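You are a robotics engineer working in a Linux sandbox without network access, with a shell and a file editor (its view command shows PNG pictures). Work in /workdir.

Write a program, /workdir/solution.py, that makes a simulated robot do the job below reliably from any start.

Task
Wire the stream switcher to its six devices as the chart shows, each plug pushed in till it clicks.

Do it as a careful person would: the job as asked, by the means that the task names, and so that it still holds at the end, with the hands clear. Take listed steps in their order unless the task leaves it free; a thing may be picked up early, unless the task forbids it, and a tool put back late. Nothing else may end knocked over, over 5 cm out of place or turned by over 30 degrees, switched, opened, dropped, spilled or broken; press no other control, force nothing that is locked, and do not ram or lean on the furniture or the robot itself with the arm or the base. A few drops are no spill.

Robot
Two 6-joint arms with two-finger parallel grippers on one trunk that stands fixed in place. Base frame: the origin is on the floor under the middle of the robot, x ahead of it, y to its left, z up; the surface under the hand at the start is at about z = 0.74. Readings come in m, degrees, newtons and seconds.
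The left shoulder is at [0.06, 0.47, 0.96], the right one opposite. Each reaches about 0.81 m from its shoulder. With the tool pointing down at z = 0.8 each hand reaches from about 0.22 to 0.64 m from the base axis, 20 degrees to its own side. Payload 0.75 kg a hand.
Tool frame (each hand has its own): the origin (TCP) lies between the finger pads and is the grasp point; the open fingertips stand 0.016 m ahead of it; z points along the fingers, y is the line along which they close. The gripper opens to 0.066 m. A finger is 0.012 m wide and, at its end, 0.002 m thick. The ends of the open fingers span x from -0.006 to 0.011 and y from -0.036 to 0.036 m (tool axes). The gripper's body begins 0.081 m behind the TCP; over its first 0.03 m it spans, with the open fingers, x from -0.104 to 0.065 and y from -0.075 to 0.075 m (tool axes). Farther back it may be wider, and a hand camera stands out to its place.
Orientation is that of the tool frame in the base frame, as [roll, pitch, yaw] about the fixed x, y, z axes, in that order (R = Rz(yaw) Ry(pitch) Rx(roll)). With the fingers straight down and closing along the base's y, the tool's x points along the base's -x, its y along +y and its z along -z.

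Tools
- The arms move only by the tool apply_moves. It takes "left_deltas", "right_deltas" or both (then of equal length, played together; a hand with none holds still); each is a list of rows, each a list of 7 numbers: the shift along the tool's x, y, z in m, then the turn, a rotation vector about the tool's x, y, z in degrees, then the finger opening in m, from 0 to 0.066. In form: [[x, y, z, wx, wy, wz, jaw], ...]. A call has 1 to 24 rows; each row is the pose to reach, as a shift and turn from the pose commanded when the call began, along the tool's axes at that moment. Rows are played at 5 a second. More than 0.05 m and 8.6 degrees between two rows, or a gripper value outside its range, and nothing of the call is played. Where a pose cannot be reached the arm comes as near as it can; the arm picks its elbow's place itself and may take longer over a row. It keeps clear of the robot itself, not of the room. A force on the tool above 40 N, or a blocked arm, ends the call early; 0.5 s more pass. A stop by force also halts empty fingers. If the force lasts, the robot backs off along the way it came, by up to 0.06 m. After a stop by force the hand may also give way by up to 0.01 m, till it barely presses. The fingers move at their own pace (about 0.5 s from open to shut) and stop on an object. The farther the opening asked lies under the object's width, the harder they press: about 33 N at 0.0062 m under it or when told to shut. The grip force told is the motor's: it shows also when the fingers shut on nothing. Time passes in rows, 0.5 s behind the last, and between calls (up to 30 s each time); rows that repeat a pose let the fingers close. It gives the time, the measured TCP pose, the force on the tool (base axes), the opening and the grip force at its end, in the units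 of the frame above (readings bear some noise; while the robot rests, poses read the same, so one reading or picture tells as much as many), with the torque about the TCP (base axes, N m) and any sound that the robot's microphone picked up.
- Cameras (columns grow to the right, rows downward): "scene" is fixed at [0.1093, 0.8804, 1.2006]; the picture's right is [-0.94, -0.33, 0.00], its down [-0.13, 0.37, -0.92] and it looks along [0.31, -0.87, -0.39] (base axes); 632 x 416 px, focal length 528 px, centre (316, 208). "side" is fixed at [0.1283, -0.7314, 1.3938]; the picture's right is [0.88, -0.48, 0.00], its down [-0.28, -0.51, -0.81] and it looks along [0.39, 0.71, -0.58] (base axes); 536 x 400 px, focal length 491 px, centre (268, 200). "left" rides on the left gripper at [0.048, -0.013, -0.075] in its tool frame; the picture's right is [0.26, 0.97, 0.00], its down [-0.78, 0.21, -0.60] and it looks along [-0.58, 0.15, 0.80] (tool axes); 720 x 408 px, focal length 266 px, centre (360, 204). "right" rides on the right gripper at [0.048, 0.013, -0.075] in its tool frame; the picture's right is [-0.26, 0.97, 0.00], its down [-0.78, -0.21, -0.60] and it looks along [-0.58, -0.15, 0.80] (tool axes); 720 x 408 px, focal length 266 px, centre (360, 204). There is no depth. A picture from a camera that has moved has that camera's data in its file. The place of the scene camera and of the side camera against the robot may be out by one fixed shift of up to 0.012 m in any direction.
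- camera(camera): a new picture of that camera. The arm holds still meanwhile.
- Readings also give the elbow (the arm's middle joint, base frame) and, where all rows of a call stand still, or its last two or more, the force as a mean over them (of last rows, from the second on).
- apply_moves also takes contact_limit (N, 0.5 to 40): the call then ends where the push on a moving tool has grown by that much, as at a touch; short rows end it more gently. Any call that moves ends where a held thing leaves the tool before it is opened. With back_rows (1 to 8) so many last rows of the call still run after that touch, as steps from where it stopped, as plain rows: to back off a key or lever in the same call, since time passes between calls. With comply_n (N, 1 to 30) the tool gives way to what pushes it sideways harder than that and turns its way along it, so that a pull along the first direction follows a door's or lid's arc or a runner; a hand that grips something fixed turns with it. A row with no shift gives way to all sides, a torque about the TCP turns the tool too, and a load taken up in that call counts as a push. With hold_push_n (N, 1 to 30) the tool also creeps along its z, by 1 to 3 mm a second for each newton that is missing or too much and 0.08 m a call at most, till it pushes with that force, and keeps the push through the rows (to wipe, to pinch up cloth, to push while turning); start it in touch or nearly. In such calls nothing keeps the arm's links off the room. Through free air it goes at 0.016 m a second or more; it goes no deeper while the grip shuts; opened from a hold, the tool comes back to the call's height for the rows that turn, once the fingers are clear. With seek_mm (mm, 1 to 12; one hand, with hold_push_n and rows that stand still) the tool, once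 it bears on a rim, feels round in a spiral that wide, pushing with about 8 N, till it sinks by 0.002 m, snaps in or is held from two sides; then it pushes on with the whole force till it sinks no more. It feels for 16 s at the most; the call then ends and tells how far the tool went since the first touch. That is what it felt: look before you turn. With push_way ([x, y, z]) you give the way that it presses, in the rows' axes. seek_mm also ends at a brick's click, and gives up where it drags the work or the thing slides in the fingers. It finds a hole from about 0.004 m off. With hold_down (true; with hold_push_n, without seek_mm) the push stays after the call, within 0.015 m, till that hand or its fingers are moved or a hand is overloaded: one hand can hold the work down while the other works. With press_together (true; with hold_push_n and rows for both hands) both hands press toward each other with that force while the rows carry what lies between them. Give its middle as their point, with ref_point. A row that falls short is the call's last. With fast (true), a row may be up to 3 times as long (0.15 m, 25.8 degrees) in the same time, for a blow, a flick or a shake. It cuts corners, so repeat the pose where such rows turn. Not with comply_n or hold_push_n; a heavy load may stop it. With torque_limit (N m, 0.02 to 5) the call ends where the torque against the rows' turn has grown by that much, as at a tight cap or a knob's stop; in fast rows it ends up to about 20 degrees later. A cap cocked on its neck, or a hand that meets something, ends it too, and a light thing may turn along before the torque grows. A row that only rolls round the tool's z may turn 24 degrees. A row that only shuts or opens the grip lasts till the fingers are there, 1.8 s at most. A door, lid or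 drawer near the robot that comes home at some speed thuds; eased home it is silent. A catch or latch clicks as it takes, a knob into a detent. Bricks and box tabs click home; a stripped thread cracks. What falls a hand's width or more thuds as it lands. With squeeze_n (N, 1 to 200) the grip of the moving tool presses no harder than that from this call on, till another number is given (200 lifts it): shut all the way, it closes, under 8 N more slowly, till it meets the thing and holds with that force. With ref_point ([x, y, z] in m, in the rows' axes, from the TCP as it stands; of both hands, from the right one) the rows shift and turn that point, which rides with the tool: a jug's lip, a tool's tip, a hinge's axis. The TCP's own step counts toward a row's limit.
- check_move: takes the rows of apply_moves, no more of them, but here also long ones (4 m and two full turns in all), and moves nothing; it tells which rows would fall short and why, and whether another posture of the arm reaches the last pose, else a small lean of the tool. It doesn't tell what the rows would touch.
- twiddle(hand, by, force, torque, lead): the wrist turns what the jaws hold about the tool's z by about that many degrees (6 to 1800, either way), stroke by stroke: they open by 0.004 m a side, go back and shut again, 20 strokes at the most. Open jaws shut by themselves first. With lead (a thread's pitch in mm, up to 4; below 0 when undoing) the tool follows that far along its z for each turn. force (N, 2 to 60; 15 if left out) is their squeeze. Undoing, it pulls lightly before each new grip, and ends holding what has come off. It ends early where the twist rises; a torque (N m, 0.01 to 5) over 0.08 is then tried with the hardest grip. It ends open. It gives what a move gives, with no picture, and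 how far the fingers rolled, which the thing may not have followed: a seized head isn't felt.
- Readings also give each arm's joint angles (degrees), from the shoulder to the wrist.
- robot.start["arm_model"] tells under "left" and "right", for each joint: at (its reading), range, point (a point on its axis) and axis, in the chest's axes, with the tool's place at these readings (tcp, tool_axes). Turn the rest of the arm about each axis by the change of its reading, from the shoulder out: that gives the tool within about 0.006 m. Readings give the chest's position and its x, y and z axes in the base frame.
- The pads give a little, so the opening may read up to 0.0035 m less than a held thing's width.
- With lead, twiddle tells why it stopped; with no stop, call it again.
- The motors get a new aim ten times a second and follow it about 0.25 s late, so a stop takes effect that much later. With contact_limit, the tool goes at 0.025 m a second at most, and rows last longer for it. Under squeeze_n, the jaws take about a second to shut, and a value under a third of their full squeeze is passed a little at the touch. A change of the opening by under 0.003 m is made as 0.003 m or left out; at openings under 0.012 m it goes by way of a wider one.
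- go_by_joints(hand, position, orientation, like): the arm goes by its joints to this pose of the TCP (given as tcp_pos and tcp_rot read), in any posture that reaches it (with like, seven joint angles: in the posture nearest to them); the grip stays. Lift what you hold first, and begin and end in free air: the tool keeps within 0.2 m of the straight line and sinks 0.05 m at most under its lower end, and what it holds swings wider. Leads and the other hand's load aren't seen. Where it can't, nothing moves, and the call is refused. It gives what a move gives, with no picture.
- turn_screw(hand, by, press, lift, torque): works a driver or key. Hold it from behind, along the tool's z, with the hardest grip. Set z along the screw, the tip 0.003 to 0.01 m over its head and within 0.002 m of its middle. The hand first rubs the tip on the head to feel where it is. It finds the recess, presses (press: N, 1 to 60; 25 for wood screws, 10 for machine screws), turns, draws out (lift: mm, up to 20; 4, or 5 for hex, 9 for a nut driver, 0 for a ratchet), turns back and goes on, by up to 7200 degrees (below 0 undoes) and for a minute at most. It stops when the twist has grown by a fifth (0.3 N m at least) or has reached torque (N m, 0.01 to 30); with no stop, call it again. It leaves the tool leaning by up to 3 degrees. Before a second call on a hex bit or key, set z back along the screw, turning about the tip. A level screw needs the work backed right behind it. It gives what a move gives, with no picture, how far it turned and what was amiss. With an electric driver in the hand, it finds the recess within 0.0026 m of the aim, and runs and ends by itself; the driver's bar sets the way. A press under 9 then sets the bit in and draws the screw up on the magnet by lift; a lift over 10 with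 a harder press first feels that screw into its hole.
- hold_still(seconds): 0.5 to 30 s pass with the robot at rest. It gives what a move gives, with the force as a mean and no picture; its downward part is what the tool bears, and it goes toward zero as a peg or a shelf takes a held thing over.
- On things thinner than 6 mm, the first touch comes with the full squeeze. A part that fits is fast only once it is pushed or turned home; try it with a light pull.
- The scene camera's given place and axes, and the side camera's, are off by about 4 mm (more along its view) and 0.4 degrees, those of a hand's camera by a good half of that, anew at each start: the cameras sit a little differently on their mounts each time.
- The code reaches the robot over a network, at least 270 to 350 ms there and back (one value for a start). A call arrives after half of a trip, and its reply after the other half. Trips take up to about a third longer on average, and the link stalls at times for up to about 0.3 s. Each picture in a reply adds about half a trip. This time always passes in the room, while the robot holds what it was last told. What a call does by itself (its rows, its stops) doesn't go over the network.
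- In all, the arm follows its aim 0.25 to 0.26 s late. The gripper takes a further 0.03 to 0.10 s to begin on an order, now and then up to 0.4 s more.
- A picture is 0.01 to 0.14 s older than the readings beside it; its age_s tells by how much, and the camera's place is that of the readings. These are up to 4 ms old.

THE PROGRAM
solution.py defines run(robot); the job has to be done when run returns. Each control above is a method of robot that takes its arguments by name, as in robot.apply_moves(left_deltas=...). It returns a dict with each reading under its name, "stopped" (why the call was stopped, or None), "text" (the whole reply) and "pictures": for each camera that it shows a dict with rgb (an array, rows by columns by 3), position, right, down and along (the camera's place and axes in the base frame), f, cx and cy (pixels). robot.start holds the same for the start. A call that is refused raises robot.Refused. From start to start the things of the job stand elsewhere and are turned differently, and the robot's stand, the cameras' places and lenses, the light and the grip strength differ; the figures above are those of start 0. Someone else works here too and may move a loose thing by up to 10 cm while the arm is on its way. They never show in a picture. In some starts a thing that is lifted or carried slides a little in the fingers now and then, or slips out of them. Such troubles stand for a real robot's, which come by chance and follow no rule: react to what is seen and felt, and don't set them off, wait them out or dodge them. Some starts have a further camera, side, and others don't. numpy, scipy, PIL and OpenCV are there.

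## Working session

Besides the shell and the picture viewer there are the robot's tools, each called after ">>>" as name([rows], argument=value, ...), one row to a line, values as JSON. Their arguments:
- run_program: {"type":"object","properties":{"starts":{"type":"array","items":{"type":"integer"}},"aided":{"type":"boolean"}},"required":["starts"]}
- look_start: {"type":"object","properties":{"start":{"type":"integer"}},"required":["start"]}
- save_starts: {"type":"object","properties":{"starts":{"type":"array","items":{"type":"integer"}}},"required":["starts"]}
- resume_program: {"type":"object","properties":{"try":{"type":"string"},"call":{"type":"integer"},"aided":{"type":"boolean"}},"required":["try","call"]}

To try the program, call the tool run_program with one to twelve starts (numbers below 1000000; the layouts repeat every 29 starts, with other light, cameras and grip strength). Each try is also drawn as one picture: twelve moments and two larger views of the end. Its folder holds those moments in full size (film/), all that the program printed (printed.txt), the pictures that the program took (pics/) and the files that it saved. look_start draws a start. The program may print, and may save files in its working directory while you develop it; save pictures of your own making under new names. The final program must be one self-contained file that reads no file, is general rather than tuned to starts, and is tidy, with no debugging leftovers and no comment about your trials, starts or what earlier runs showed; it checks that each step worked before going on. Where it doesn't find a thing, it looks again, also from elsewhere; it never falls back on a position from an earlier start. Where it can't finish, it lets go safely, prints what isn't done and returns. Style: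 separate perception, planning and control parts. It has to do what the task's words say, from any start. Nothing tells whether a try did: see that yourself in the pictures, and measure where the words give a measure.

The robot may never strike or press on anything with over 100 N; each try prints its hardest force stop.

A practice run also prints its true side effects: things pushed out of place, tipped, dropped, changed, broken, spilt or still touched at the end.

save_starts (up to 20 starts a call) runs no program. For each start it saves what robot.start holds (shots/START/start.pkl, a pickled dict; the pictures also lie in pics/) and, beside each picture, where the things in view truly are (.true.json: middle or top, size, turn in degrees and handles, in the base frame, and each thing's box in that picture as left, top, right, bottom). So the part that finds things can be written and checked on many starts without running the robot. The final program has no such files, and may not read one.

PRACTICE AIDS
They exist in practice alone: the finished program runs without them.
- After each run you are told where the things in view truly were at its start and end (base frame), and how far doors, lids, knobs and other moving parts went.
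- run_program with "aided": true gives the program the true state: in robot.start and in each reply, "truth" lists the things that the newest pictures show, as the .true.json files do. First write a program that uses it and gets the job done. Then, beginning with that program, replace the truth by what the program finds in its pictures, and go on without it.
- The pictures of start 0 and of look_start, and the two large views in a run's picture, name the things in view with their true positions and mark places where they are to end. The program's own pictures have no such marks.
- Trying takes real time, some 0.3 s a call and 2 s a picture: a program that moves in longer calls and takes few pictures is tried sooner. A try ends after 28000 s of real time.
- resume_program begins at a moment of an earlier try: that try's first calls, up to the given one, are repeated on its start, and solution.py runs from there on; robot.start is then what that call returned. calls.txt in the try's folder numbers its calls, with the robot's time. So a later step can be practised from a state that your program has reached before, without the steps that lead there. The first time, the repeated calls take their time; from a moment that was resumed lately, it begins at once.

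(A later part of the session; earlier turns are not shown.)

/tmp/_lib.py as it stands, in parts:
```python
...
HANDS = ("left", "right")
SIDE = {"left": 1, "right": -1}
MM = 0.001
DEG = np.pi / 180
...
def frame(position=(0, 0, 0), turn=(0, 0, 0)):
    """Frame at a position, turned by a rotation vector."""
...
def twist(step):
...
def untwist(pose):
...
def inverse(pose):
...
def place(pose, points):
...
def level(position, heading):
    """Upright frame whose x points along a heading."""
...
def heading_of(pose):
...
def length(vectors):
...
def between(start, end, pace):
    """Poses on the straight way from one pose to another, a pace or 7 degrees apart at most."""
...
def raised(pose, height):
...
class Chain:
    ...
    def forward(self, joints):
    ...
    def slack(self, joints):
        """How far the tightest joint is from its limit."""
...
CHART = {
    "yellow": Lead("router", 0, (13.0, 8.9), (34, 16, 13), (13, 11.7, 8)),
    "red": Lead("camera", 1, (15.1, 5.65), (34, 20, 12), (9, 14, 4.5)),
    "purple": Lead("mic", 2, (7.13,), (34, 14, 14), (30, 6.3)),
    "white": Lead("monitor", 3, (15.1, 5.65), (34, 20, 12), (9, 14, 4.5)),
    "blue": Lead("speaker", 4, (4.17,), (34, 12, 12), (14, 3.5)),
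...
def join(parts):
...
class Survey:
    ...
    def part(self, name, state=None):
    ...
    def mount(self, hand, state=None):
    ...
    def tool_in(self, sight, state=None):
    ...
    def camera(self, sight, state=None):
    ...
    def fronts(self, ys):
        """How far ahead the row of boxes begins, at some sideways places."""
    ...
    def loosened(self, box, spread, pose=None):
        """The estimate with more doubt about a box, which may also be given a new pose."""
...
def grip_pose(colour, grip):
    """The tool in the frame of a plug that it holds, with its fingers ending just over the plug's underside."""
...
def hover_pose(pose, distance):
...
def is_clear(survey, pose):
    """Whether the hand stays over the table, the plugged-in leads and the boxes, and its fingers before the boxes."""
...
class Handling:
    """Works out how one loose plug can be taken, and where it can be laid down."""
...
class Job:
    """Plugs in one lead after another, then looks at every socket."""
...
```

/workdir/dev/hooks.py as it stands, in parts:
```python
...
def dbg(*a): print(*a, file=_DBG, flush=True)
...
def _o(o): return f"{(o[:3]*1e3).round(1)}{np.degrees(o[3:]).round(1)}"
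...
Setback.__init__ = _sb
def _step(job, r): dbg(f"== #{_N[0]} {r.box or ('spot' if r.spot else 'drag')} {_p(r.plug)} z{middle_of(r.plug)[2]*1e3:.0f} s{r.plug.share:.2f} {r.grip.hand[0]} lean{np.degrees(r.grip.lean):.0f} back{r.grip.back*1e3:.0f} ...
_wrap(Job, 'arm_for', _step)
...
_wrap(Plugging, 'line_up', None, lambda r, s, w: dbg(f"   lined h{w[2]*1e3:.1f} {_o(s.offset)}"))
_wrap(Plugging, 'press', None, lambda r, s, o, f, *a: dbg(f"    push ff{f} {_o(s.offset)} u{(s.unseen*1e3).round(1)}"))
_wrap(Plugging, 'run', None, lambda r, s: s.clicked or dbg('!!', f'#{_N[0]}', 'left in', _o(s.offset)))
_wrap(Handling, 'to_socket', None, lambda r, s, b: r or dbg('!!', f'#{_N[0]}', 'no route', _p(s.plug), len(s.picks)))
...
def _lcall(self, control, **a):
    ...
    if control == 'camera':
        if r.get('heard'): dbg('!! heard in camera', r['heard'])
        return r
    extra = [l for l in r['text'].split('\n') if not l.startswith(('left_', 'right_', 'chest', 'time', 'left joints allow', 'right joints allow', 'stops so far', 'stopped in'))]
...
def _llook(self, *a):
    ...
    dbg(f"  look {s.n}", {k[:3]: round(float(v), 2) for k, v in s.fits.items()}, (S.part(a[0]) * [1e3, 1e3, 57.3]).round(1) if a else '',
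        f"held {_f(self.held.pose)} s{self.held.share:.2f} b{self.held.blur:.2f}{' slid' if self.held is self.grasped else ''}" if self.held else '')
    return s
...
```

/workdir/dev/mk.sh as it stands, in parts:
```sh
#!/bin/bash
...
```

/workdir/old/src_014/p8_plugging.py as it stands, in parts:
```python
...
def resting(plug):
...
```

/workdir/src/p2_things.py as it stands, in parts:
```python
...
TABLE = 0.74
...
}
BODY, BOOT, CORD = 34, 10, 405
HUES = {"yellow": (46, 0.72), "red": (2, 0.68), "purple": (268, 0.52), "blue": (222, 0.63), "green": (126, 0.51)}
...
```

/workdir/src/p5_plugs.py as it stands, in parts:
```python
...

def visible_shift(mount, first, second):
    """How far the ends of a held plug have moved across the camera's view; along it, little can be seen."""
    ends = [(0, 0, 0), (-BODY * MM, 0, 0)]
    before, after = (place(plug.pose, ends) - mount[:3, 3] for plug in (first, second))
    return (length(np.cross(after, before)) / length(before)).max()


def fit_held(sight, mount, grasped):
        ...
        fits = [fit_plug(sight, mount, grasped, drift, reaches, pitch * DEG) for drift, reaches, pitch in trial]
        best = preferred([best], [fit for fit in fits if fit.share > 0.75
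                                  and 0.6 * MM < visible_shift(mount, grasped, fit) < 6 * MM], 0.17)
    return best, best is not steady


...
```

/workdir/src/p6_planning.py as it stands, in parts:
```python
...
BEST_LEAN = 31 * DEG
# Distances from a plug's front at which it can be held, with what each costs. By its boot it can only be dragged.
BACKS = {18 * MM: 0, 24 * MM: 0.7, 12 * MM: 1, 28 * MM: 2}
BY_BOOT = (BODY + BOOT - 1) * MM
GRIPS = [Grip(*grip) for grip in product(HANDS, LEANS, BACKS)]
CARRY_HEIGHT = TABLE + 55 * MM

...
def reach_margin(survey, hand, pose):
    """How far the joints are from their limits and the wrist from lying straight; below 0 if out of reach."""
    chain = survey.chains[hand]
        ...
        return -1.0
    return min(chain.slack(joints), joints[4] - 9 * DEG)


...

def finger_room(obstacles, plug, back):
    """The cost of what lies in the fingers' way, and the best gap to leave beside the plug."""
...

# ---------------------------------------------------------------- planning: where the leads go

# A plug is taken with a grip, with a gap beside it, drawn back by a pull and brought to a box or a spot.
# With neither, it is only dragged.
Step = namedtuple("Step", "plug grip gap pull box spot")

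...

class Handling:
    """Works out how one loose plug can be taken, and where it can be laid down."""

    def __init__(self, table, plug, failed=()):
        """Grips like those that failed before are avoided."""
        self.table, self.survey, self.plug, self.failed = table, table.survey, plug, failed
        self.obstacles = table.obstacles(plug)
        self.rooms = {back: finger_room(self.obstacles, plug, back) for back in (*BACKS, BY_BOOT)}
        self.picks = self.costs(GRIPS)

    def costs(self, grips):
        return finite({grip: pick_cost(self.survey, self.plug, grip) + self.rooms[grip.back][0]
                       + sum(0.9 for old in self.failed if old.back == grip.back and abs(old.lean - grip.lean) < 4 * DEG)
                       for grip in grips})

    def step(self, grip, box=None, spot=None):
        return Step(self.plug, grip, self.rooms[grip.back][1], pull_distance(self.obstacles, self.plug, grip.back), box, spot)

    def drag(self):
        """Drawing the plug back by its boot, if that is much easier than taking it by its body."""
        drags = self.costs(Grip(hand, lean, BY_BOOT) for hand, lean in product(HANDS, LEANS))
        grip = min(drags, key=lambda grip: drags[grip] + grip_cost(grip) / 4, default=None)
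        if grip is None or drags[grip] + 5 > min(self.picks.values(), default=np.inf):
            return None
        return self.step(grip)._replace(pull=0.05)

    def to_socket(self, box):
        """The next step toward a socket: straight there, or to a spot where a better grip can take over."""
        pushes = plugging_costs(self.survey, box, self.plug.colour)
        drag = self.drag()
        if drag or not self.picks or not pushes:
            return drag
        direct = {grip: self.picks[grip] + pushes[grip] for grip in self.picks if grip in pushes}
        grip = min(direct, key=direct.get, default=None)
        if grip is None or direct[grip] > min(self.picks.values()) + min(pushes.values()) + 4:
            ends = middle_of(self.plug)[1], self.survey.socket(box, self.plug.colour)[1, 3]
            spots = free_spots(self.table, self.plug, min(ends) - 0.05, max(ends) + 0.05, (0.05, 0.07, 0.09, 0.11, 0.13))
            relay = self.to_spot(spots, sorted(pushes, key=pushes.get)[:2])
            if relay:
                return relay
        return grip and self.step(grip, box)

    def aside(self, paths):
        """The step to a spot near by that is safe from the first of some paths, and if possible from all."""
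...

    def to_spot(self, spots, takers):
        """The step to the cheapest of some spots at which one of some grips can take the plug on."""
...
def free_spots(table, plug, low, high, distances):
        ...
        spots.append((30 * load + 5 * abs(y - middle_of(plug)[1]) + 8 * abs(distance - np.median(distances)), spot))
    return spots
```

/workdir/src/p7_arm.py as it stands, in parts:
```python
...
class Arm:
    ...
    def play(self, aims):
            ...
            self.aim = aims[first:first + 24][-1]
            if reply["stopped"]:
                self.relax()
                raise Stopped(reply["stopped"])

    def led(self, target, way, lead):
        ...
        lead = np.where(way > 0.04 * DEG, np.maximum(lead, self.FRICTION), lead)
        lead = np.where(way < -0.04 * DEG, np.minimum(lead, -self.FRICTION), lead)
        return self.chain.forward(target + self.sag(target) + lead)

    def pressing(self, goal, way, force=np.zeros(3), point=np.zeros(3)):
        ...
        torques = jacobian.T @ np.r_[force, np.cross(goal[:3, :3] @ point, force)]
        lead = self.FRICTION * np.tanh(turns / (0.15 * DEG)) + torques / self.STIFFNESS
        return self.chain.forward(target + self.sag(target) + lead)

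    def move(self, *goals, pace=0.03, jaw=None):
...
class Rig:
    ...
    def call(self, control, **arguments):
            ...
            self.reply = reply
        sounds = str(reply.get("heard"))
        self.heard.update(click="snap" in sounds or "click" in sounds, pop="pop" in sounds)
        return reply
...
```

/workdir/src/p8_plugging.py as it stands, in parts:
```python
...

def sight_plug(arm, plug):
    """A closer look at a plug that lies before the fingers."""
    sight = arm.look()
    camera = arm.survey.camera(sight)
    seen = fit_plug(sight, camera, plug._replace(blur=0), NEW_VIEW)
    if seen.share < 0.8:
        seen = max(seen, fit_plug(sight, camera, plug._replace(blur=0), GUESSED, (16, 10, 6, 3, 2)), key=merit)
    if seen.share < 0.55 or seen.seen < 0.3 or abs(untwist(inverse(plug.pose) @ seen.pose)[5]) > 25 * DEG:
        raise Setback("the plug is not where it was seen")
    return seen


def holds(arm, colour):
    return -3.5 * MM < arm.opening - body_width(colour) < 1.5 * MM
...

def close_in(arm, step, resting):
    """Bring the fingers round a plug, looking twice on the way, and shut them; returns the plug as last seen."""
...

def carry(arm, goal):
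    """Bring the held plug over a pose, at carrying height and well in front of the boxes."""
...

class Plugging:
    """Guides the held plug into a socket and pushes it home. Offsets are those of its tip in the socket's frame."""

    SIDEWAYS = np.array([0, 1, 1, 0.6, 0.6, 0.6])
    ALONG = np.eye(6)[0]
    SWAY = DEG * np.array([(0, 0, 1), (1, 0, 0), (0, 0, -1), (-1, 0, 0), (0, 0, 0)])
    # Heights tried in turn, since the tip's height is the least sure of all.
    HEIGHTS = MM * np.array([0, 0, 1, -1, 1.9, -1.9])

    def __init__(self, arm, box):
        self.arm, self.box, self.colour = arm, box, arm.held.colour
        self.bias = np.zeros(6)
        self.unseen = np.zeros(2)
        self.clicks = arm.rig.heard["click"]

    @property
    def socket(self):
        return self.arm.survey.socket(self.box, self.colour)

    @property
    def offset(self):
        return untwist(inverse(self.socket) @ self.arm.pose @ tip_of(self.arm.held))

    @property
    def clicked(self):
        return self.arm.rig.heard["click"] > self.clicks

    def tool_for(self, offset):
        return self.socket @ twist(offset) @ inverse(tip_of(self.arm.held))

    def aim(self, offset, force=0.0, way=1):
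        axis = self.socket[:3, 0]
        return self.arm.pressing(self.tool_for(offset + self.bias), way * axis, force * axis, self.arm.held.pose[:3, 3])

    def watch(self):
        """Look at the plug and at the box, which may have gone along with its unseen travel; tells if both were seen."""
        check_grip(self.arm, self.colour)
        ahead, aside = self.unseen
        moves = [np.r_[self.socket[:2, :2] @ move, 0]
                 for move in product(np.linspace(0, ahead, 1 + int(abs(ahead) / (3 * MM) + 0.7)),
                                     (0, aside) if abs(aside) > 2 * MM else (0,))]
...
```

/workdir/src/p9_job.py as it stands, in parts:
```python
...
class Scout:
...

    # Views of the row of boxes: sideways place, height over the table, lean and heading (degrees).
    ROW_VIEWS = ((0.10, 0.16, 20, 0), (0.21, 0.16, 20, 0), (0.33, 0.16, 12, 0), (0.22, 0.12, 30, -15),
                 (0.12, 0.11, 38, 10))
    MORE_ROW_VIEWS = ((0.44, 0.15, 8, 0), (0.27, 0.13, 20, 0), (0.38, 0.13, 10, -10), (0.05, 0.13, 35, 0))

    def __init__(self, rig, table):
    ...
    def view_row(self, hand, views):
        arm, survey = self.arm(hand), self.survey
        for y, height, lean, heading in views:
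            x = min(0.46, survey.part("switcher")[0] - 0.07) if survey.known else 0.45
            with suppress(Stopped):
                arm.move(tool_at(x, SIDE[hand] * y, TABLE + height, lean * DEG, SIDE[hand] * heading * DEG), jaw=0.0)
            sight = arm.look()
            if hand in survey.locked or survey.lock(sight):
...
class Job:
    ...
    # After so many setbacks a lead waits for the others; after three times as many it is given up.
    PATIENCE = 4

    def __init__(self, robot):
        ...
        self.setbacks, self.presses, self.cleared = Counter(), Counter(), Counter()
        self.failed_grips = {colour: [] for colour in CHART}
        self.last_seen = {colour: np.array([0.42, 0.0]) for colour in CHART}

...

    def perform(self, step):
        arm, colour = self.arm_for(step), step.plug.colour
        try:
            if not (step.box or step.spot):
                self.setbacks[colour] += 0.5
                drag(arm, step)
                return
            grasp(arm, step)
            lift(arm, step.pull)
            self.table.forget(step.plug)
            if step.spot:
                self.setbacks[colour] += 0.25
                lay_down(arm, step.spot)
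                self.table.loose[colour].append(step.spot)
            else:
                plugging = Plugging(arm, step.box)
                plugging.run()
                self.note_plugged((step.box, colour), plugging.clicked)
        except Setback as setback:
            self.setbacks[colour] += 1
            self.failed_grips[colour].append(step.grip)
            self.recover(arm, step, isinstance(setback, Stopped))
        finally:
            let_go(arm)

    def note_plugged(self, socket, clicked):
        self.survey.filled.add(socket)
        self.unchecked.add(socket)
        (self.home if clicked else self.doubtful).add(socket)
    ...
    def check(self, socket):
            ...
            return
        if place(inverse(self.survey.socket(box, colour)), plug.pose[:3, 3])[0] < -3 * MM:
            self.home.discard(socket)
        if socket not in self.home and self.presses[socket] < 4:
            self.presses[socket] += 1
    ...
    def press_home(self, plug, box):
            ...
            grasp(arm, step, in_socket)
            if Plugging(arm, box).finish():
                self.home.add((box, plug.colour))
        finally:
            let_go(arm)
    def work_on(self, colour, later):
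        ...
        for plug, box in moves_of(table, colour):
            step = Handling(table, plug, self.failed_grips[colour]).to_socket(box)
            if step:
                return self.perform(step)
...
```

```bash
cd /workdir; python3 - <<'E'
def edit(p, pairs):
    s=open(p).read()
    for a,b in pairs:
        assert s.count(a)==1,(p,s.count(a),a[:60])
        s=s.replace(a,b)
    open(p,'w').write(s)
def between_(p,a,b,new):
    s=open(p).read(); i=s.index(a); j=s.index(b,i); open(p,'w').write(s[:i]+new+s[j:])

edit('src/p2_things.py',[('BODY, BOOT, CORD = 34, 10, 405','BODY, BOOT, CORD, CORD_WIDTH = 34, 10, 405, 6')])

edit('src/p5_plugs.py',[
('''        best = preferred([best], [fit for fit in fits if fit.share > 0.75
                                  and 0.6 * MM < visible_shift(mount, grasped, fit) < 6 * MM], 0.17)
''','''        best = preferred([best], [fit for fit in fits if fit.share > 0.75 and is_slip(mount, grasped, fit)], 0.17)
'''),
('''def visible_shift(mount, first, second):
    """How far the ends of a held plug have moved across the camera's view; along it, little can be seen."""
    ends = [(0, 0, 0), (-BODY * MM, 0, 0)]
    before, after = (place(plug.pose, ends) - mount[:3, 3] for plug in (first, second))
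    return (length(np.cross(after, before)) / length(before)).max()
''','''def is_slip(mount, first, second):
    """Whether a held plug can have moved so, and visibly; along the camera's view, little can be seen."""
    ends = [(0, 0, 0), (-BODY * MM, 0, 0)]
    before, after = (place(plug.pose, ends) - mount[:3, 3] for plug in (first, second))
    across = (length(np.cross(after, before)) / length(before)).max()
    return 0.6 * MM < across < 6 * MM and abs(((length(after) - length(before))).max()) < 3 * MM + 2 * across
'''),
])

edit('src/p6_planning.py',[
('''# Distances from a plug's front at which it can be held, with what each costs. By its boot it can only be dragged.
BACKS = {18 * MM: 0, 24 * MM: 0.7, 12 * MM: 1, 28 * MM: 2}
BY_BOOT = (BODY + BOOT - 1) * MM
GRIPS = [Grip(*grip) for grip in product(HANDS, LEANS, BACKS)]
''','''# Distances from a plug's front at which it can be held, with what each costs.
BACKS = {18 * MM: 0, 24 * MM: 0.7, 12 * MM: 1, 28 * MM: 2}
GRIPS = [Grip(*grip) for grip in product(HANDS, LEANS, BACKS)]
CORD_GRIPS = [Grip(hand, lean * DEG, 0) for hand, lean in product(HANDS, (25, 10, 0, 40))]
'''),
('''    """How far the joints are from their limits and the wrist from lying straight; below 0 if out of reach."""''',
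 '''    """How far the joints are from their limits and the wrist from turning over; below 0 if out of reach."""'''),
('''    return min(chain.slack(joints), joints[4] - 9 * DEG)
''','''    return min(chain.slack(joints), joints[4] - 10 * DEG, joints[3] + 110 * DEG, 55 * DEG - joints[3])


def within_reach(survey, hand, start, goal, margin=0.0):
    """The last pose in reach on the way from one pose to another."""
    poses = reversed(between(start, goal, 0.008))
    return next((pose for pose in poses if reach_margin(survey, hand, pose) > margin), start)
'''),
])
between_('src/p6_planning.py','def finger_room','# ---------------------------------------------------------------- planning: where','''def finger_room(obstacles, others, plug, back, width):
    """The cost of what lies in the fingers' way or would be shut in between them, and the best gap to leave."""
    along = np.arange(-12, 7) * MM - back
    shut_in = taken(others, plug, along[4:-2], np.arange(MM - width / 2, width / 2, MM)).sum() / 9
    options = []
    for gap, cost in ((7 * MM, 0), (4 * MM, 0.3), (2 * MM, 1)):
        strip = width / 2 + np.arange(1.5 * MM, gap + 3.5 * MM, MM)
        options.append((cost + shut_in + taken(obstacles, plug, along, np.r_[strip, -strip]).sum() / 12, gap))
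    return min(options)


def crowding(obstacles, plug):
    """The cost of laying a plug down where other things lie."""
    along = np.arange(-(BODY + BOOT) * MM, tip_length(plug.colour), 2 * MM)
    return 30 * taken(obstacles, plug, along, np.arange(-24, 25, 2) * MM).mean()


def pull_distance(obstacles, plug, back):
    """How far a plug has to be drawn back to come out from under the cords that cross it."""
    along = np.arange(-back, tip_length(plug.colour), MM)
    crossed = taken(obstacles, plug, along, np.arange(-3, 4) * MM).mean(0) > 0.4
    return along[-1] - along[crossed][0] + 5 * MM if crossed.sum() > 2 else 0.0


def cord_places(cords, plug):
    """Places where a plug's cord is seen, from its boot on, each with its distance from the plug's front."""
    distance, turns = (BODY + BOOT - 1) * MM, np.arange(-40, 41, 8) * DEG
    here = Plug(plug.colour, flattened(plug).pose @ frame((-distance, 0, 0)))
    places, unseen = [(distance, here)], 0
    while distance < 0.14 and unseen < 3:
        options = [Plug(plug.colour, here.pose @ level((0, 0, 0), turn) @ frame((-0.01, 0, 0))) for turn in turns]
        scores = [taken(cords, option, np.arange(-3, 7) * MM, np.arange(-2, 3) * MM).mean() for option in options]
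        best = np.argmax(scores - 0.2 * abs(turns))
        here, distance = options[best], distance + 0.01
        if scores[best] > 0.4:
            places.append((distance, here))
        else:
            unseen += 1
    return places


def view_pose(survey, hand, x, y, height, lean=0.0, heading=0.0):
    """A pose for looking or, if it is out of reach, the nearest one on the way to it."""
    easy = tool_at(0.36, SIDE[hand] * max(0.27, SIDE[hand] * y), TABLE + height)
    return within_reach(survey, hand, easy, tool_at(x, y, TABLE + height, lean, heading), 2 * DEG)


def view_over(survey, hand, x, y, height=0.17, lean=0.0):
    """A pose from which the hand's camera looks down on a place."""
    x = np.clip(x - 0.05, 0.26, survey.part("switcher")[0] - 0.12 + 0.14 * lean)
    return view_pose(survey, hand, x, y, height, lean)


''')
edit('src/p6_planning.py',[
('''# With neither, it is only dragged.
''','''# With a grip for cords, plug and spot stand for the pinched place on a cord and for where it is dragged.
'''),
])
between_('src/p6_planning.py','class Handling:','    def aside','''class Handling:
    """Works out how one loose plug can be taken, and where it can be laid down."""

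    def __init__(self, table, plug, history=()):
        """The history lists the grips used on this lead so far, each with what came of it."""
        self.table, self.survey, self.plug = table, table.survey, plug
        self.recent = [outcome for _, outcome in history[-2:]]
        self.others, obstacles = table.obstacles(plug, own_cord=False), table.obstacles(plug)
        self.rooms = {back: finger_room(obstacles, self.others, plug, back, body_width(plug.colour)) for back in BACKS}
        failed = [grip for grip, outcome in history if outcome in ("missed", "failed")]
        self.picks = finite({grip: pick_cost(self.survey, plug, grip) + self.rooms[grip.back][0]
                             + sum(0.9 for old in failed if old.back == grip.back and abs(old.lean - grip.lean) < 4 * DEG)
                             for grip in GRIPS})

    def step(self, grip, box=None, spot=None):
        pull = pull_distance(self.others, self.plug, grip.back)
        return Step(self.plug, grip, self.rooms[grip.back][1], pull, box, spot)

    def drag(self, dearest):
        """The step that draws the plug into the open by its cord, unless it costs more than so much."""
        pinches = []
        for distance, here in cord_places(self.table.cords[self.plug.colour], self.plug):
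            room, gap = finger_room(self.others, self.others, here, 0, CORD_WIDTH * MM)
            cost = room + 15 * (distance - 0.04) + max(0, abs(heading_of(here.pose)) - 1)
            pinches += [(cost + pick_cost(self.survey, here, grip) + grip_cost(grip) / 8, distance, here, grip, gap)
                        for grip in CORD_GRIPS if cost < dearest]
        for cost, distance, here, grip, gap in sorted(pinches, key=lambda pinch: pinch[0])[:12]:
            spot = self.drag_end(here, distance, grip) if cost < dearest else None
            if spot:
                return Step(here, grip, gap, 0, None, spot)
        return None

    def drag_end(self, here, distance, grip):
        """Where a pinched cord is best drawn to, so that its plug trails into a free place."""
        colour, heading, ends = here.colour, heading_of(here.pose), []
        fixed = [place(self.survey.socket(*socket), (-(BODY + BOOT) * MM, 0, 0))
                 for socket in self.survey.filled if socket[1] == colour]
        for way, pull in product(np.arange(-75, 76, 15) * DEG, (0.045, 0.07, 0.095)):
            x, y, _ = end = place(level(here.pose[:3, 3], way), (-pull, 0, 0))
            spot = lying(colour, x, y, heading + np.clip(way / 2 - heading, -70 * DEG, 70 * DEG))
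            if x > self.survey.fronts(y) - 0.22 and all(length(end - point) + distance < 0.39 for point in fixed):
                trailing = Plug(colour, spot.pose @ frame((distance, 0, 0)))
                ends.append((crowding(self.others, trailing) + abs(way) + abs(way - heading) / 2 + 10 * pull, spot))
        ends.sort(key=lambda end: end[0])
        return next((spot for _, spot in ends if pick_cost(self.survey, spot, grip) < 3), None)

    def to_socket(self, box):
        """The next step toward a socket: into the open, to a spot where a better grip takes over, or straight there."""
        pushes = plugging_costs(self.survey, box, self.plug.colour)
        easiest = min(self.picks.values(), default=np.inf)
        if not self.picks or self.recent != ["dragged"] * 2:
            drag = self.drag(easiest - 4 + 8 * (self.recent == ["missed"] * 2))
            if drag or not self.picks:
                return drag
        direct = {grip: self.picks[grip] + pushes[grip] for grip in self.picks if grip in pushes}
        grip = min(direct, key=direct.get, default=None)
        if pushes and (grip is None or direct[grip] > easiest + min(pushes.values()) + 4 and "laid" not in self.recent):
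            return self.relay(box, sorted(pushes, key=pushes.get)[:2]) or grip and self.step(grip, box)
        return grip and self.step(grip, box)

    def relay(self, box, takers):
        """The step to a spot from which one of some grips can take the plug on, even if its cord turns it."""
        side, ends = SIDE[takers[0].hand], [middle_of(self.plug)[1], self.survey.socket(box, self.plug.colour)[1, 3]]
        low, high = min(*ends, 0.03 * side) - 0.05, max(*ends, 0.03 * side) + 0.05
        spots = [(cost + abs(heading), spot) for heading in (0, 20 * DEG * side)
                 for cost, spot in free_spots(self.table, self.plug, low, high, (0.05, 0.07, 0.09, 0.11, 0.13), heading)
                 if length(middle_of(spot) - middle_of(self.plug)) > 0.02]
        least = min(cost for cost, _ in spots)
        return (self.to_spot([spot for spot in spots if spot[0] < least + 4], takers, 30 * DEG)
                or self.to_spot(spots, takers, 10 * DEG))

''')
between_('src/p6_planning.py','    def to_spot','    return spots','''    def to_spot(self, spots, takers, turn=0.0):
        """The step to the cheapest of some spots at which one of some grips can take the plug, turned by so much."""
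        firsts = sorted(self.picks, key=lambda grip: self.picks[grip] + grip_cost(grip) / 2)
        firsts = [grip for k, grip in enumerate(firsts) if all(grip[:2] != other[:2] for other in firsts[:k])]
        for _, spot in sorted(spots, key=lambda entry: entry[0]):
            if any(self.can_take(spot, grip, turn) for grip in takers):
                for grip in firsts:
                    if pick_cost(self.survey, spot, grip) < 2:
                        return self.step(grip, spot=spot)
        return None

    def can_take(self, spot, grip, turn):
        side, (x, y) = SIDE[grip.hand], spot.pose[:2, 3]
        return all(pick_cost(self.survey, lying(spot.colour, x, y - 0.015 * side, heading_of(spot.pose) + by), grip) < 1.5
                   for by in {turn, -turn})


def free_spots(table, plug, low, high, distances, heading=0.0):
    """Spots between two sideways places, with the tip some distances before the boxes, each with its cost."""
    obstacles, spots = table.obstacles(plug, own_cord=False), []
    for y, distance in product(np.arange(low, high, 0.012), distances):
        front = table.survey.fronts(y + np.array([-0.03, 0, 0.03])).min()
        spot = lying(plug.colour, front - tip_length(plug.colour) - distance, y, heading)
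        cost = crowding(obstacles, spot) + 5 * abs(y - middle_of(plug)[1]) + 8 * abs(distance - np.median(distances))
        spots.append((cost, spot))
''')
edit('src/p6_planning.py',[
('''            if reply["stopped"]:
                self.relax()
                raise Stopped(reply["stopped"])
''','''''') ] if False else [])
edit('src/p7_arm.py',[
('''            if reply["stopped"]:
                self.relax()
                raise Stopped(reply["stopped"])
''','''            short = untwist(inverse(self.aim) @ self.read_pose)
            if reply["stopped"] or "out of reach" in reply["text"] and length(short[:3]) + 0.1 * length(short[3:]) > 0.03:
                self.relax()
                raise Stopped(reply["stopped"] or "out of reach")

    def aim_for(self, target, lead):
        aim = np.clip(target + self.sag(target) + lead, self.chain.low + 0.2 * DEG, self.chain.high - 0.2 * DEG)
        return self.chain.forward(aim)
'''),
('''        lead = np.where(way < -0.04 * DEG, np.minimum(lead, -self.FRICTION), lead)
        return self.chain.forward(target + self.sag(target) + lead)
''','''        lead = np.where(way < -0.04 * DEG, np.minimum(lead, -self.FRICTION), lead)
        return self.aim_for(target, lead)
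'''),
('''        lead = self.FRICTION * np.tanh(turns / (0.15 * DEG)) + torques / self.STIFFNESS
        return self.chain.forward(target + self.sag(target) + lead)
''','''        return self.aim_for(target, self.FRICTION * np.tanh(turns / (0.15 * DEG)) + torques / self.STIFFNESS)
'''),
('''        sounds = str(reply.get("heard"))
''','''        sounds = str(reply.get("heard")) + "".join(line for line in reply["text"].split("\\n") if "heard" in line)
'''),
])
E
grep -n "class Setback" src/*.py; sed -n '/^OPEN/,/^class Arm/p' src/p7_arm.py | head -20
```

```text
src/p7_arm.py:8:class Setback(Exception):
OPEN = 0.066


class Setback(Exception):
    """A step did not work out; the job goes on from a new look."""


class Stopped(Setback):
    """The robot ended a move early."""


class Arm:
```

```bash
cd /workdir; cat > dev/ed.py <<'E'
def edit(p, pairs):
    p='/workdir/src/'+p if '/' not in p else p
    s=open(p).read()
    for a,b in pairs:
        assert s.count(a)==1,(p,s.count(a),a[:60])
        s=s.replace(a,b)
    open(p,'w').write(s)
def span(p,a,b,new):
    p='/workdir/src/'+p if '/' not in p else p
    s=open(p).read(); i=s.index(a); j=s.index(b,i) if b else len(s); open(p,'w').write(s[:i]+new+s[j:])
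E
cd dev; python3 - <<'E'
from ed import *
edit('p5_plugs.py',[('''    return 0.6 * MM < across < 6 * MM and abs(((length(after) - length(before))).max()) < 3 * MM + 2 * across
''','''    return 0.6 * MM < across < 5.5 * MM and length(untwist(inverse(first.pose) @ second.pose)[3:]) < 10 * DEG
''')])
span('p8_plugging.py','def sight_plug','def holds','''def sight_plug(arm, plug):
    """A closer look at a plug that lies before the fingers."""
    sight = arm.look()
    seen = fit_resting(sight, arm.survey.camera(sight), plug)
    if seen.share < 0.5 or seen.seen < 0.3 or abs(untwist(inverse(plug.pose) @ seen.pose)[5]) > 25 * DEG:
        raise Setback("the plug is not where it was seen")
    return seen


''')
span('p8_plugging.py','def close_in','def carry','''def close_in(arm, pose, hold, gap):
    """Bring the fingers round what lies at a pose, and shut them."""
    across = np.clip(gap - MM, MM, 2 * MM)
    arm.settle(hover_pose(pose @ hold, 0.016), pose, [4 * MM, across, 5 * MM])
    if arm.settle(pose @ hold, pose, [2.5 * MM, across, 1.2 * MM]) > 3:
        raise Setback("something is in the fingers' way")
    arm.grip(0.0)


def grasp(arm, step, resting=on_table):
    """Take hold of a plug's body, looking twice on the way, and find how it sits in the fingers."""
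    plug, width, hold = step.plug, body_width(step.plug.colour), grip_pose(step.plug.colour, step.grip)
    arm.move(raised(hover_pose(resting(plug) @ hold, 0.045), 0.015), jaw=width + 2 * max(step.gap, 7 * MM))
    plug = sight_plug(arm, plug)
    arm.move(hover_pose(resting(plug) @ hold, 0.02), pace=0.015, jaw=width + 2 * step.gap)
    plug = sight_plug(arm, plug)
    close_in(arm, resting(plug), hold, step.gap)
    check_grip(arm, plug.colour)
    sight = arm.look()
    held = fit_grasped(sight, arm.survey.mount(arm.hand), arm.survey.tool_in(sight), plug)
    if held.share < 0.4:
        raise Setback("the plug cannot be made out in the fingers")
    arm.held = arm.grasped = held


def drag(arm, step):
    """Pinch a cord and draw it over the table."""
    hold = raised(grip_pose(step.plug.colour, step.grip), -MM)
    arm.move(raised(hover_pose(step.plug.pose @ hold, 0.03), 0.025), jaw=CORD_WIDTH * MM + 2 * step.gap)
    arm.look()
    close_in(arm, step.plug.pose, hold, step.gap)
    if not 0.5 * MM < arm.opening < 9 * MM:
        raise Setback("the fingers do not hold the cord")
    arm.move(*[raised(place.pose @ hold, 5 * MM) for place in (step.plug, step.spot)], pace=0.012)


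def lift(arm, pull):
    """Draw the held plug back from under the cords, raise it a little and see that none has come along."""
    low, back = raised(arm.pose, 3 * MM), -flattened(shifted(arm.held, arm.pose)).pose[:3, 0]
    for distance in (pull, 0.025, 0.025):
        drawn = within_reach(arm.survey, arm.hand, low, frame(distance * back) @ low, -2 * DEG)
        arm.move(low, drawn, raised(drawn, 0.022), pace=0.012)
        check_grip(arm, arm.held.colour)
        if not lies_over(arm.look(), arm.survey.mount(arm.hand), arm.held):
            return
        low = drawn
    raise Caught("another lead is caught between the fingers")


''')
edit('p7_arm.py',[('''class Stopped(Setback):
''','''class Caught(Setback):
    """The hand or what it holds cannot move on freely."""


class Stopped(Caught):
''')])
span('p8_plugging.py','class Plugging',None,'''class Plugging:
    """Guides the held plug into a socket and pushes it home. Offsets are those of its tip in the socket's frame."""

    SIDEWAYS = np.array([0, 1, 1, 0.6, 0.6, 0.6])
    ALONG = np.eye(6)[0]
    SWAY = DEG * np.array([(0, 0, 1), (1, 0, 0), (0, 0, -1), (-1, 0, 0), (0, 0, 0)])
    # Sideways places and heights that are tried in turn; the tip's height is the less sure.
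    TRIES = MM * np.array([(0, 0), (0, 0.5), (0, -1), (0, 1.5), (0.8, 0), (-0.8, 0), (0, -2), (0, 2.5)])
    RUB_FORCE, RUB_RADIUS = 4, 2 * MM

    def __init__(self, arm, box):
        self.arm, self.box, self.colour = arm, box, arm.held.colour
        self.bias = np.zeros(6)
        self.unseen = np.zeros(2)
        self.clicks = arm.rig.heard["click"]

    @property
    def socket(self):
        return self.arm.survey.socket(self.box, self.colour)

    @property
    def offset(self):
        return untwist(inverse(self.socket) @ self.arm.pose @ tip_of(self.arm.held))

    @property
    def depth(self):
        """How far the tip is surely inside; the box may have gone along with its unseen travel."""
        return self.offset[0] - self.unseen[0]

    @property
    def clicked(self):
        return self.arm.rig.heard["click"] > self.clicks

    def tool_for(self, offset):
        return self.socket @ twist(offset) @ inverse(tip_of(self.arm.held))

    def aim(self, offset, force=0.0, way=(1, 0, 0)):
        axes = self.socket[:3, :3]
        return self.arm.pressing(self.tool_for(offset + self.bias), axes @ way, force * axes[:, 0],
                                 self.arm.held.pose[:3, 3])

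    def watch(self):
        """Look at the plug and at the box; tells whether both were seen."""
        arm = self.arm
        check_grip(arm, self.colour)
        arm.grasped = arm.grasped._replace(engaged=self.offset[0] > -MM)
        ahead, aside = self.unseen
        moves = [np.r_[self.socket[:2, :2] @ move, 0]
                 for move in product(np.linspace(0, ahead, 1 + int(abs(ahead) / (3 * MM) + 0.7)),
                                     (0, aside) if abs(aside) > 2 * MM else (0,))]
        seen = arm.look(self.box, moves).fits[self.box] > 0
        if seen:
            self.unseen = np.zeros(2)
        return seen and arm.held.share > 0.3

    def stand_off(self):
        """Hold the plug back, up and aside, where the camera sees the socket well."""
        arm = self.arm
        for aside in (12, -12):
            arm.move(self.tool_for(MM * np.array([-25, SIDE[arm.hand] * aside, 18, 0, 0, 0])), pace=0.02)
            if self.watch():
                break
        else:
            raise Setback("the plug or its socket cannot be made out")
        home = self.tool_for(tip_length(self.colour) * self.ALONG)
        if (reach_margin(arm.survey, arm.hand, home) < -2 * DEG
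                or not is_clear(arm.survey, frame((-2 * MM, 0, 5 * MM)) @ home)):
            raise Setback("the plug cannot be pushed home with this grip")

    def line_up(self, wanted):
        """Come straight at the socket and stop just before it, till the tip is where it is wanted."""
        arm = self.arm
        for done, gain in enumerate((0.8, 0.6, 0.5, 0.4, 0.4)):
            back = self.aim(wanted - 12 * MM * self.ALONG, way=(-1, 0, 0))
            near = self.aim(wanted - 3.5 * MM * self.ALONG)
            arm.play(between(arm.aim, back, 0.008) + between(back, near, 0.004) + [near])
            self.bias -= gain * (self.offset - wanted) * self.SIDEWAYS
            if done == 0:
                self.watch()
            miss = self.offset - wanted
            if length(miss[1:3]) < 0.9 * MM and length(miss[3:]) < 1.2 * DEG:
                return
        if length(miss[1:3]) > 3 * MM:
            raise Setback("something holds the plug off its socket")

    def press(self, aims):
        """Play some aims that push the plug; returns how far it went."""
        arm = self.arm
        before, reading = self.offset, length(arm.force)
        try:
            arm.play(aims + aims[-1:] * 2)
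        finally:
            gone = (self.offset - before)[:2]
            self.unseen += max(gone[0], 0), gone[1]
        if reading > 25 and length(arm.force) < 0.3 * reading and not self.clicked:
            arm.relax()
            raise Stopped("the robot has let off the push")
        check_grip(arm, self.colour)
        return gone[0]

    def thrust(self, offset, force, pace, sway=False):
        goal = self.aim(offset, force)
        return self.press(between(self.arm.aim, goal, pace) + [goal @ frame(turn=turn) for turn in self.SWAY] * sway)

    def rub(self, offset):
        """Rub the tip round on the plate with a light push, so that it can drop into the socket."""
        aims = []
        for share in np.linspace(0, 1, 21):
            radius, angle = self.RUB_RADIUS * np.sin(np.pi * share) ** 0.7, 5 * np.pi * share
            outward, onward = (np.array([0, np.cos(turn), np.sin(turn)]) for turn in (angle, angle + np.pi / 2))
            aims.append(self.aim(offset + radius * np.r_[outward, 0, 0, 0], self.RUB_FORCE, onward + [0.2, 0, 0]))
        return self.press(aims + [self.aim(offset, self.RUB_FORCE)])

    def enter(self, wanted):
        """Bring the tip to the socket with a gentle push; tells whether it went in."""
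        force, ahead = 0, 2 * MM
        for step in range(20):
            offset = np.r_[ahead, wanted[1:]]
            if force == 4 and self.depth < 1.5 * MM:
                gone, force = self.rub(offset), 5
            else:
                gone = self.thrust(offset, force, 0.006 if step else 0.0015)
                force += 2 * (gone < 0.8 * MM)
            if not self.clicked and self.unseen[0] > (1 if force < 9 else 0.3) * MM:
                self.watch()
            if self.clicked or self.depth > 3 * MM:
                return True
            ahead = self.offset[0] + (2 if gone > MM and force < 5 else 1) * MM
            astray = length(self.offset[1:3] - wanted[1:3])
            if force > (18 if self.depth > 1.2 * MM else 11) or self.depth < 1.5 * MM and astray > 2.5 * MM and force > 4:
                break
        self.ease()
        return self.unseen[0] > 1.5 * MM and self.watch() and self.depth > 3 * MM

    def drive(self, most):
        """Push a plug whose tip is inside ever harder, till it clicks or will not go on."""
        force, strained, gone = 0, 0, 2 * MM
        wanted = np.clip(self.offset[1:3], -1.8 * MM, 1.8 * MM)
        for _ in range(60):
            if self.clicked or strained > 4 or force > most:
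                break
            ahead = self.offset[0] + (2 if gone > MM and force < 5 else 1) * MM
            gone = self.thrust(np.r_[ahead, wanted, 0, 0, 0], force, 0.006, strained > 0)
            if not self.clicked and self.unseen[0] > 6 * MM:
                self.watch()
            if gone < 0.8 * MM and length(self.arm.force) > 33:
                strained += 1
            elif gone < 0.8 * MM:
                force += 2

    def ease(self):
        """Take the push off without drawing the plug back; a plug that has clicked tells where its box is."""
        arm, survey, before = self.arm, self.arm.survey, self.offset
        if length(arm.force) > 8:
            axis = self.socket[:3, 0]
            with suppress(Stopped):
                arm.play(between(arm.aim, arm.pressing(arm.pose, axis * 0.01, axis), 0.02))
        self.unseen[0] += max(self.offset[0] - before[0], 0)
        if self.clicked:
            shift = self.offset[:2] - [tip_length(self.colour), 0]
            moved = self.socket[:2, :2] @ (shift * (abs(shift) > 2.5 * MM))
            survey.estimate = survey.loosened(self.box, (2 * MM, 1.5 * MM, 2 * DEG), survey.part(self.box) + [*moved, 0])

    def learn_from_touch(self):
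        """A tip that meets the plate early or late is farther from the camera or nearer to it than it seems."""
        arm, late = self.arm, self.depth - np.clip(self.depth, -0.5 * MM, 1.8 * MM)
        if -4 * MM < late < MM:
            view = middle_of(arm.held) - arm.survey.mount(arm.hand)[:3, 3]
            arm.held = arm.grasped = shifted(arm.grasped, frame(-late * view / length(view)))

    def withdraw(self):
        """Draw the tip back from the socket; tells whether it came out rather than taking the box along."""
        back = self.aim(self.offset * [0, 1, 1, 0, 0, 0] - 12 * MM * self.ALONG, way=(-1, 0, 0))
        self.arm.play(between(self.arm.aim, back, 0.005))
        self.watch()
        return self.offset[0] < 0

    def run(self):
        """Returns once the plug is in its socket, clicked or not; a deep one is not pulled, lest the box come along."""
        carry(self.arm, self.socket @ frame((-tip_length(self.colour) - 0.025, 0, 0)))
        self.arm.look()
        clearly_seen = None
        for across in self.TRIES:
            if clearly_seen is None or self.unseen.any() or length(self.socket[:2, 3] - clearly_seen) > 2.5 * MM:
                self.stand_off()
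                clearly_seen = self.socket[:2, 3]
            wanted = np.r_[0, across, 0, 0, 0]
            self.line_up(wanted)
            with suppress(Stopped):
                if self.enter(wanted):
                    self.drive(36)
                else:
                    self.learn_from_touch()
            self.ease()
            if self.clicked or self.offset[0] > 0.55 * tip_length(self.colour) or not self.withdraw():
                return
        raise Setback("the plug does not go in")

    def finish(self):
        """Push on a plug that is in its socket already."""
        self.watch()
        with suppress(Stopped):
            self.drive(24)
        self.ease()
''')
edit('p9_job.py',[
('''    # Views of the row of boxes: sideways place, height over the table, lean and heading (degrees).
    ROW_VIEWS = ((0.10, 0.16, 20, 0), (0.21, 0.16, 20, 0), (0.33, 0.16, 12, 0), (0.22, 0.12, 30, -15),
                 (0.12, 0.11, 38, 10))
    MORE_ROW_VIEWS = ((0.44, 0.15, 8, 0), (0.27, 0.13, 20, 0), (0.38, 0.13, 10, -10), (0.05, 0.13, 35, 0))
''','''    # Views of the row of boxes: how far beside the switcher, height over the table, lean and heading (degrees).
    ROW_VIEWS = ((0.08, 0.16, 20, 0), (0.20, 0.16, 20, 0), (0.33, 0.16, 12, 0), (0.21, 0.12, 30, -15),
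                 (0.10, 0.11, 38, 10))
    MORE_ROW_VIEWS = ((0.44, 0.15, 8, 0), (0.26, 0.13, 20, 0), (0.38, 0.13, 10, -10), (0.02, 0.13, 35, 0))
'''),
('''        arm, survey = self.arm(hand), self.survey
        for y, height, lean, heading in views:
            x = min(0.46, survey.part("switcher")[0] - 0.07) if survey.known else 0.45
            with suppress(Stopped):
                arm.move(tool_at(x, SIDE[hand] * y, TABLE + height, lean * DEG, SIDE[hand] * heading * DEG), jaw=0.0)
''','''        arm, survey, side = self.arm(hand), self.survey, SIDE[hand]
        for aside, height, lean, heading in views:
            x, y, _ = survey.part("switcher") if survey.known else (0.52, 0.02, 0)
            pose = view_pose(survey, hand, min(0.46, x - 0.07), y + side * aside, height, lean * DEG, side * heading * DEG)
            with suppress(Stopped):
                arm.move(pose, jaw=0.0)
'''),
('PATIENCE = 4','PATIENCE = 5'),
('''        self.failed_grips = {colour: [] for colour in CHART}
''','''        self.history = {colour: [] for colour in CHART}
'''),
('''            step = Handling(table, plug, self.failed_grips[colour]).to_socket(box)
''','''            step = Handling(table, plug, self.history[colour]).to_socket(box)
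'''),
('''        if place(inverse(self.survey.socket(box, colour)), plug.pose[:3, 3])[0] < -3 * MM:
            self.home.discard(socket)
''','''        gap = -place(inverse(self.survey.socket(box, colour)), plug.pose[:3, 3])[0]
        if gap > 3 * MM:
            self.home.discard(socket)
        elif gap < 1.5 * MM and self.presses[socket]:
            self.home.add(socket)
'''),
('''            if Plugging(arm, box).finish():
                self.home.add((box, plug.colour))
''','''            plugging = Plugging(arm, box)
            plugging.finish()
            if plugging.clicked:
                self.home.add((box, plug.colour))
'''),
])
span('p9_job.py','    def perform','    def note_plugged','''    def perform(self, step):
        arm, colour, outcome = self.arm_for(step), step.plug.colour, "missed"
        try:
            if step.grip in CORD_GRIPS:
                outcome = "dragged"
                drag(arm, step)
                return
            grasp(arm, step)
            lift(arm, step.pull)
            self.table.forget(step.plug)
            outcome = "failed"
            if step.spot:
                lay_down(arm, step.spot)
                self.table.loose[colour].append(step.spot)
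                outcome = "laid"
            else:
                plugging = Plugging(arm, step.box)
                plugging.run()
                self.note_plugged((step.box, colour), plugging.clicked)
                outcome = "plugged"
        except Setback as setback:
            self.recover(arm, step, isinstance(setback, Caught))
        finally:
            self.history[colour].append((step.grip, outcome))
            self.setbacks[colour] += {"plugged": 0, "laid": 0.25, "dragged": 0.5}.get(outcome, 1)
            let_go(arm)

''')
edit('/workdir/dev/hooks.py',[
("""{r.box or ('spot' if r.spot else 'drag')}""","""{r.box or ('spot' if r.grip.back else 'drag')}"""),
("""_wrap(Plugging, 'press', None, lambda r, s, o, f, *a: dbg(f"    push ff{f} {_o(s.offset)} u{(s.unseen*1e3).round(1)}"))
""","""_wrap(Plugging, 'thrust', None, lambda r, s, o, f, *a: dbg(f"    push ff{f} {_o(s.offset)} u{(s.unseen*1e3).round(1)}"))
_wrap(Plugging, 'rub', None, lambda r, s, o: dbg(f"    rub {_o(s.offset)} u{(s.unseen*1e3).round(1)}"))
_wrap(Plugging, 'enter', None, lambda r, s, o: dbg(f"   entered {r} {_o(s.offset)} u{(s.unseen*1e3).round(1)}"))
"""),
("""        if r.get('heard'): dbg('!! heard in camera', r['heard'])
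""","""        if r.get('heard') or 'heard' in r['text']: dbg('!! heard in camera snap', r.get('heard'), r['text'][-100:])
        if _N[0] < 4: dbg('camera reply', list(r), r['text'][:300])
"""),
("""{' slid' if self.held is self.grasped else ''}""","""{' slid' if self.grasped.pose is not was.pose else ''}{' eng' if was.engaged else ''}"""),
])
E
cd /workdir; dev/mk.sh; cd dev; python3 t23.py 015_start13 015_start4 015_start9 015_start0
```

```text
015_start13 4.842901945114136 [ 0.5457 -0.0585  0.0016]
y(503,181,13) y(520,113,14) r(477,-142,2) r(481,-71,-0) p(439,321,-19) p(414,256,-17) w(453,61,-20) w(445,1,-16) b(427,-378,-27) b(398,-441,-28) g(484,-264,-13) g(493,-193,-8)
('white', 'purple', 'yellow', 'red', 'blue', 'green')
   white endangers r(481,-71,-0) ('right', 31, 'r(507,1,0)') 0.3
   white endangers g(484,-264,-13) ('right', 31, 'g(522,-296,0)') 0.4
white w(445,1,-16) monitor ('right', 31, 0.018000000000000002, 'monitor', None) 0.6
   purple endangers y(520,113,14) ('left', 31, 'y(518,85,0)') 0.3
purple p(414,256,-17) switcher ('left', 16, 0.018000000000000002, None, 'p(386,-27,0)') 1.4
yellow y(520,113,14) switcher ('left', 31, 0.012, 'switcher', None) 0.7
red r(481,-71,-0) camera ('right', 40, 0.018000000000000002, None, 'r(421,119,20)') 3.0
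blue b(398,-441,-28) speaker ('right', 22, 0.018000000000000002, 'speaker', None) 0.6
green g(493,-193,-8) switcher ('right', 31, 0.018000000000000002, 'switcher', None) 0.7
015_start4 3.859889268875122 [0.5285 0.0369 0.0548]
y(457,237,-4) y(464,307,-4) r(472,-30,-10) r(462,-99,-16) p(506,447,-28) p(472,385,-28) w(472,112,3) w(456,40,-2) b(448,-376,-5) b(454,-306,-5) g(526,-196,-19) g(502,-262,-20)
('white', 'purple', 'yellow', 'red', 'green', 'blue')
   white endangers r(472,-30,-10) ('left', 31, 'r(491,-27,0)') 0.2
white w(456,40,-2) monitor ('right', 31, 0.024, 'monitor', None) 0.6
   purple endangers y(457,237,-4) ('left', 31, 'y(515,263,0)') 0.4
purple p(472,385,-28) switcher ('left', 19, 0.018000000000000002, 'switcher', None) 0.7
yellow y(457,237,-4) switcher ('left', 31, 0.018000000000000002, 'switcher', None) 0.7
red r(472,-30,-10) camera ('left', 25, 0.018000000000000002, 'camera', None) 0.6
   green endangers b(454,-306,-5) ('right', 31, 'b(514,-304,0)') 0.4
green g(502,-262,-20) power ('right', 22, 0.018000000000000002, 'power', None) 0.7
blue b(454,-306,-5) switcher ('right', 31, 0.018000000000000002, 'switcher', None) 0.7
015_start9 4.145081043243408 [ 0.531   0.0436 -0.05  ]
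y(512,291,5) y(517,221,4) r(469,-20,8) r(473,-81,8) p(468,381,3) p(465,452,3) w(495,48,25) w(468,112,25) b(395,-276,-24) b(367,-339,-26) g(485,-139,-12) g(470,-213,-17)
('red', 'blue', 'green', 'white', 'purple', 'yellow')
   red endangers w(468,112,25) ('left', 31, 'w(496,153,0)') 0.3
red r(469,-20,8) camera ('left', 25, 0.018000000000000002, 'camera', None) 0.6
blue b(367,-339,-26) speaker ('right', 31, 0.018000000000000002, 'speaker', None) 0.7
green g(485,-139,-12) switcher ('right', 31, 0.018000000000000002, 'switcher', None) 0.6
white w(495,48,25) monitor ('right', 31, 0.012, 'monitor', None) 0.5
   purple endangers y(517,221,4) ('left', 31, 'y(494,184,0)') 0.3
purple p(468,381,3) switcher ('left', 16, 0.018000000000000002, 'switcher', None) 0.7
yellow y(517,221,4) switcher ('left', 31, 0.018000000000000002, 'switcher', None) 0.7
015_start0 4.6785948276519775 [ 0.5531  0.031  -0.0209]
y(502,319,-3) y(497,251,-2) r(484,3,-2) r(481,-66,-3) p(492,367,15) p(471,436,16) w(473,189,4) w(463,101,4) b(487,-370,-8) b(497,-300,-9) g(521,-193,-5) g(527,-124,-6)
('white', 'purple', 'yellow', 'red', 'blue', 'green')
   white endangers r(484,3,-2) ('right', 31, 'r(527,-32,0)') 0.3
   white endangers g(521,-193,-5) ('right', 31, 'g(523,-204,0)') 0.4
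white w(463,101,4) monitor ('left', 31, 0.018000000000000002, None, 'w(432,-32,0)') 1.5
purple p(492,367,15) switcher ('left', 31, 0.018000000000000002, 'switcher', None) 0.7
yellow y(497,251,-2) switcher ('left', 31, 0.018000000000000002, 'switcher', None) 0.7
red r(484,3,-2) camera ('left', 31, 0.018000000000000002, 'camera', None) 0.6
blue b(497,-300,-9) switcher ('right', 31, 0.018000000000000002, 'switcher', None) 0.7
green g(527,-124,-6) switcher ('right', 31, 0.012, 'switcher', None) 0.7
```

```bash
cd /workdir/dev; python3 - <<'E'
from ed import *
edit('p8_plugging.py',[('''        if -4 * MM < late < MM:
''','''        if -4 * MM < late < MM and self.unseen[0] < MM:
''')])
E
cat > exp_rub.py <<'E'

# ---- experiment: rubbing
import os as _os
_rng = np.random.default_rng(int(_os.getcwd().split('start')[-1]))
_prun = Plugging.run
def _trials(self):
    carry(self.arm, self.socket @ frame((-tip_length(self.colour) - 0.025, 0, 0)))
    self.arm.look(); self.stand_off()
    for k in range(6):
        self.RUB_FORCE, self.RUB_RADIUS = [(3, 1.5*MM), (3, 2.5*MM), (6, 1.5*MM), (6, 2.5*MM)][_rng.integers(4)]
        a, r = _rng.uniform(0, 6.28), _rng.uniform(1.3, 2.2) * MM
        wanted = np.r_[0, r*np.cos(a), r*np.sin(a), 0, 0, 0]
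        dbg(f"TRIAL {self.colour} f{self.RUB_FORCE} r{self.RUB_RADIUS*1e3} w{(wanted[1:3]*1e3).round(1)}")
        self.line_up(wanted)
        with suppress(Stopped): self.enter(wanted)
        self.ease()
        if self.clicked or self.offset[0] > 0.65 * tip_length(self.colour) or not self.withdraw(): return
        if self.unseen.any(): self.stand_off()
    dbg('TRIAL end'); del self.RUB_FORCE, self.RUB_RADIUS
    _prun(self)
Plugging.run = _trials
_note = Job.note_plugged
def _noted(self, socket, clicked):
    _note(self, socket, True); self.setbacks[socket[1]] = 100
    if len(self.home) >= 3: self.advance = lambda: False
Job.note_plugged = _noted
_order = list(_rng.permutation(list(CHART)))
def lead_order(table, colours): return [str(min(colours, key=_order.index))]
E
./mk.sh dev/exp_rub.py
```

```text
(no output)
```

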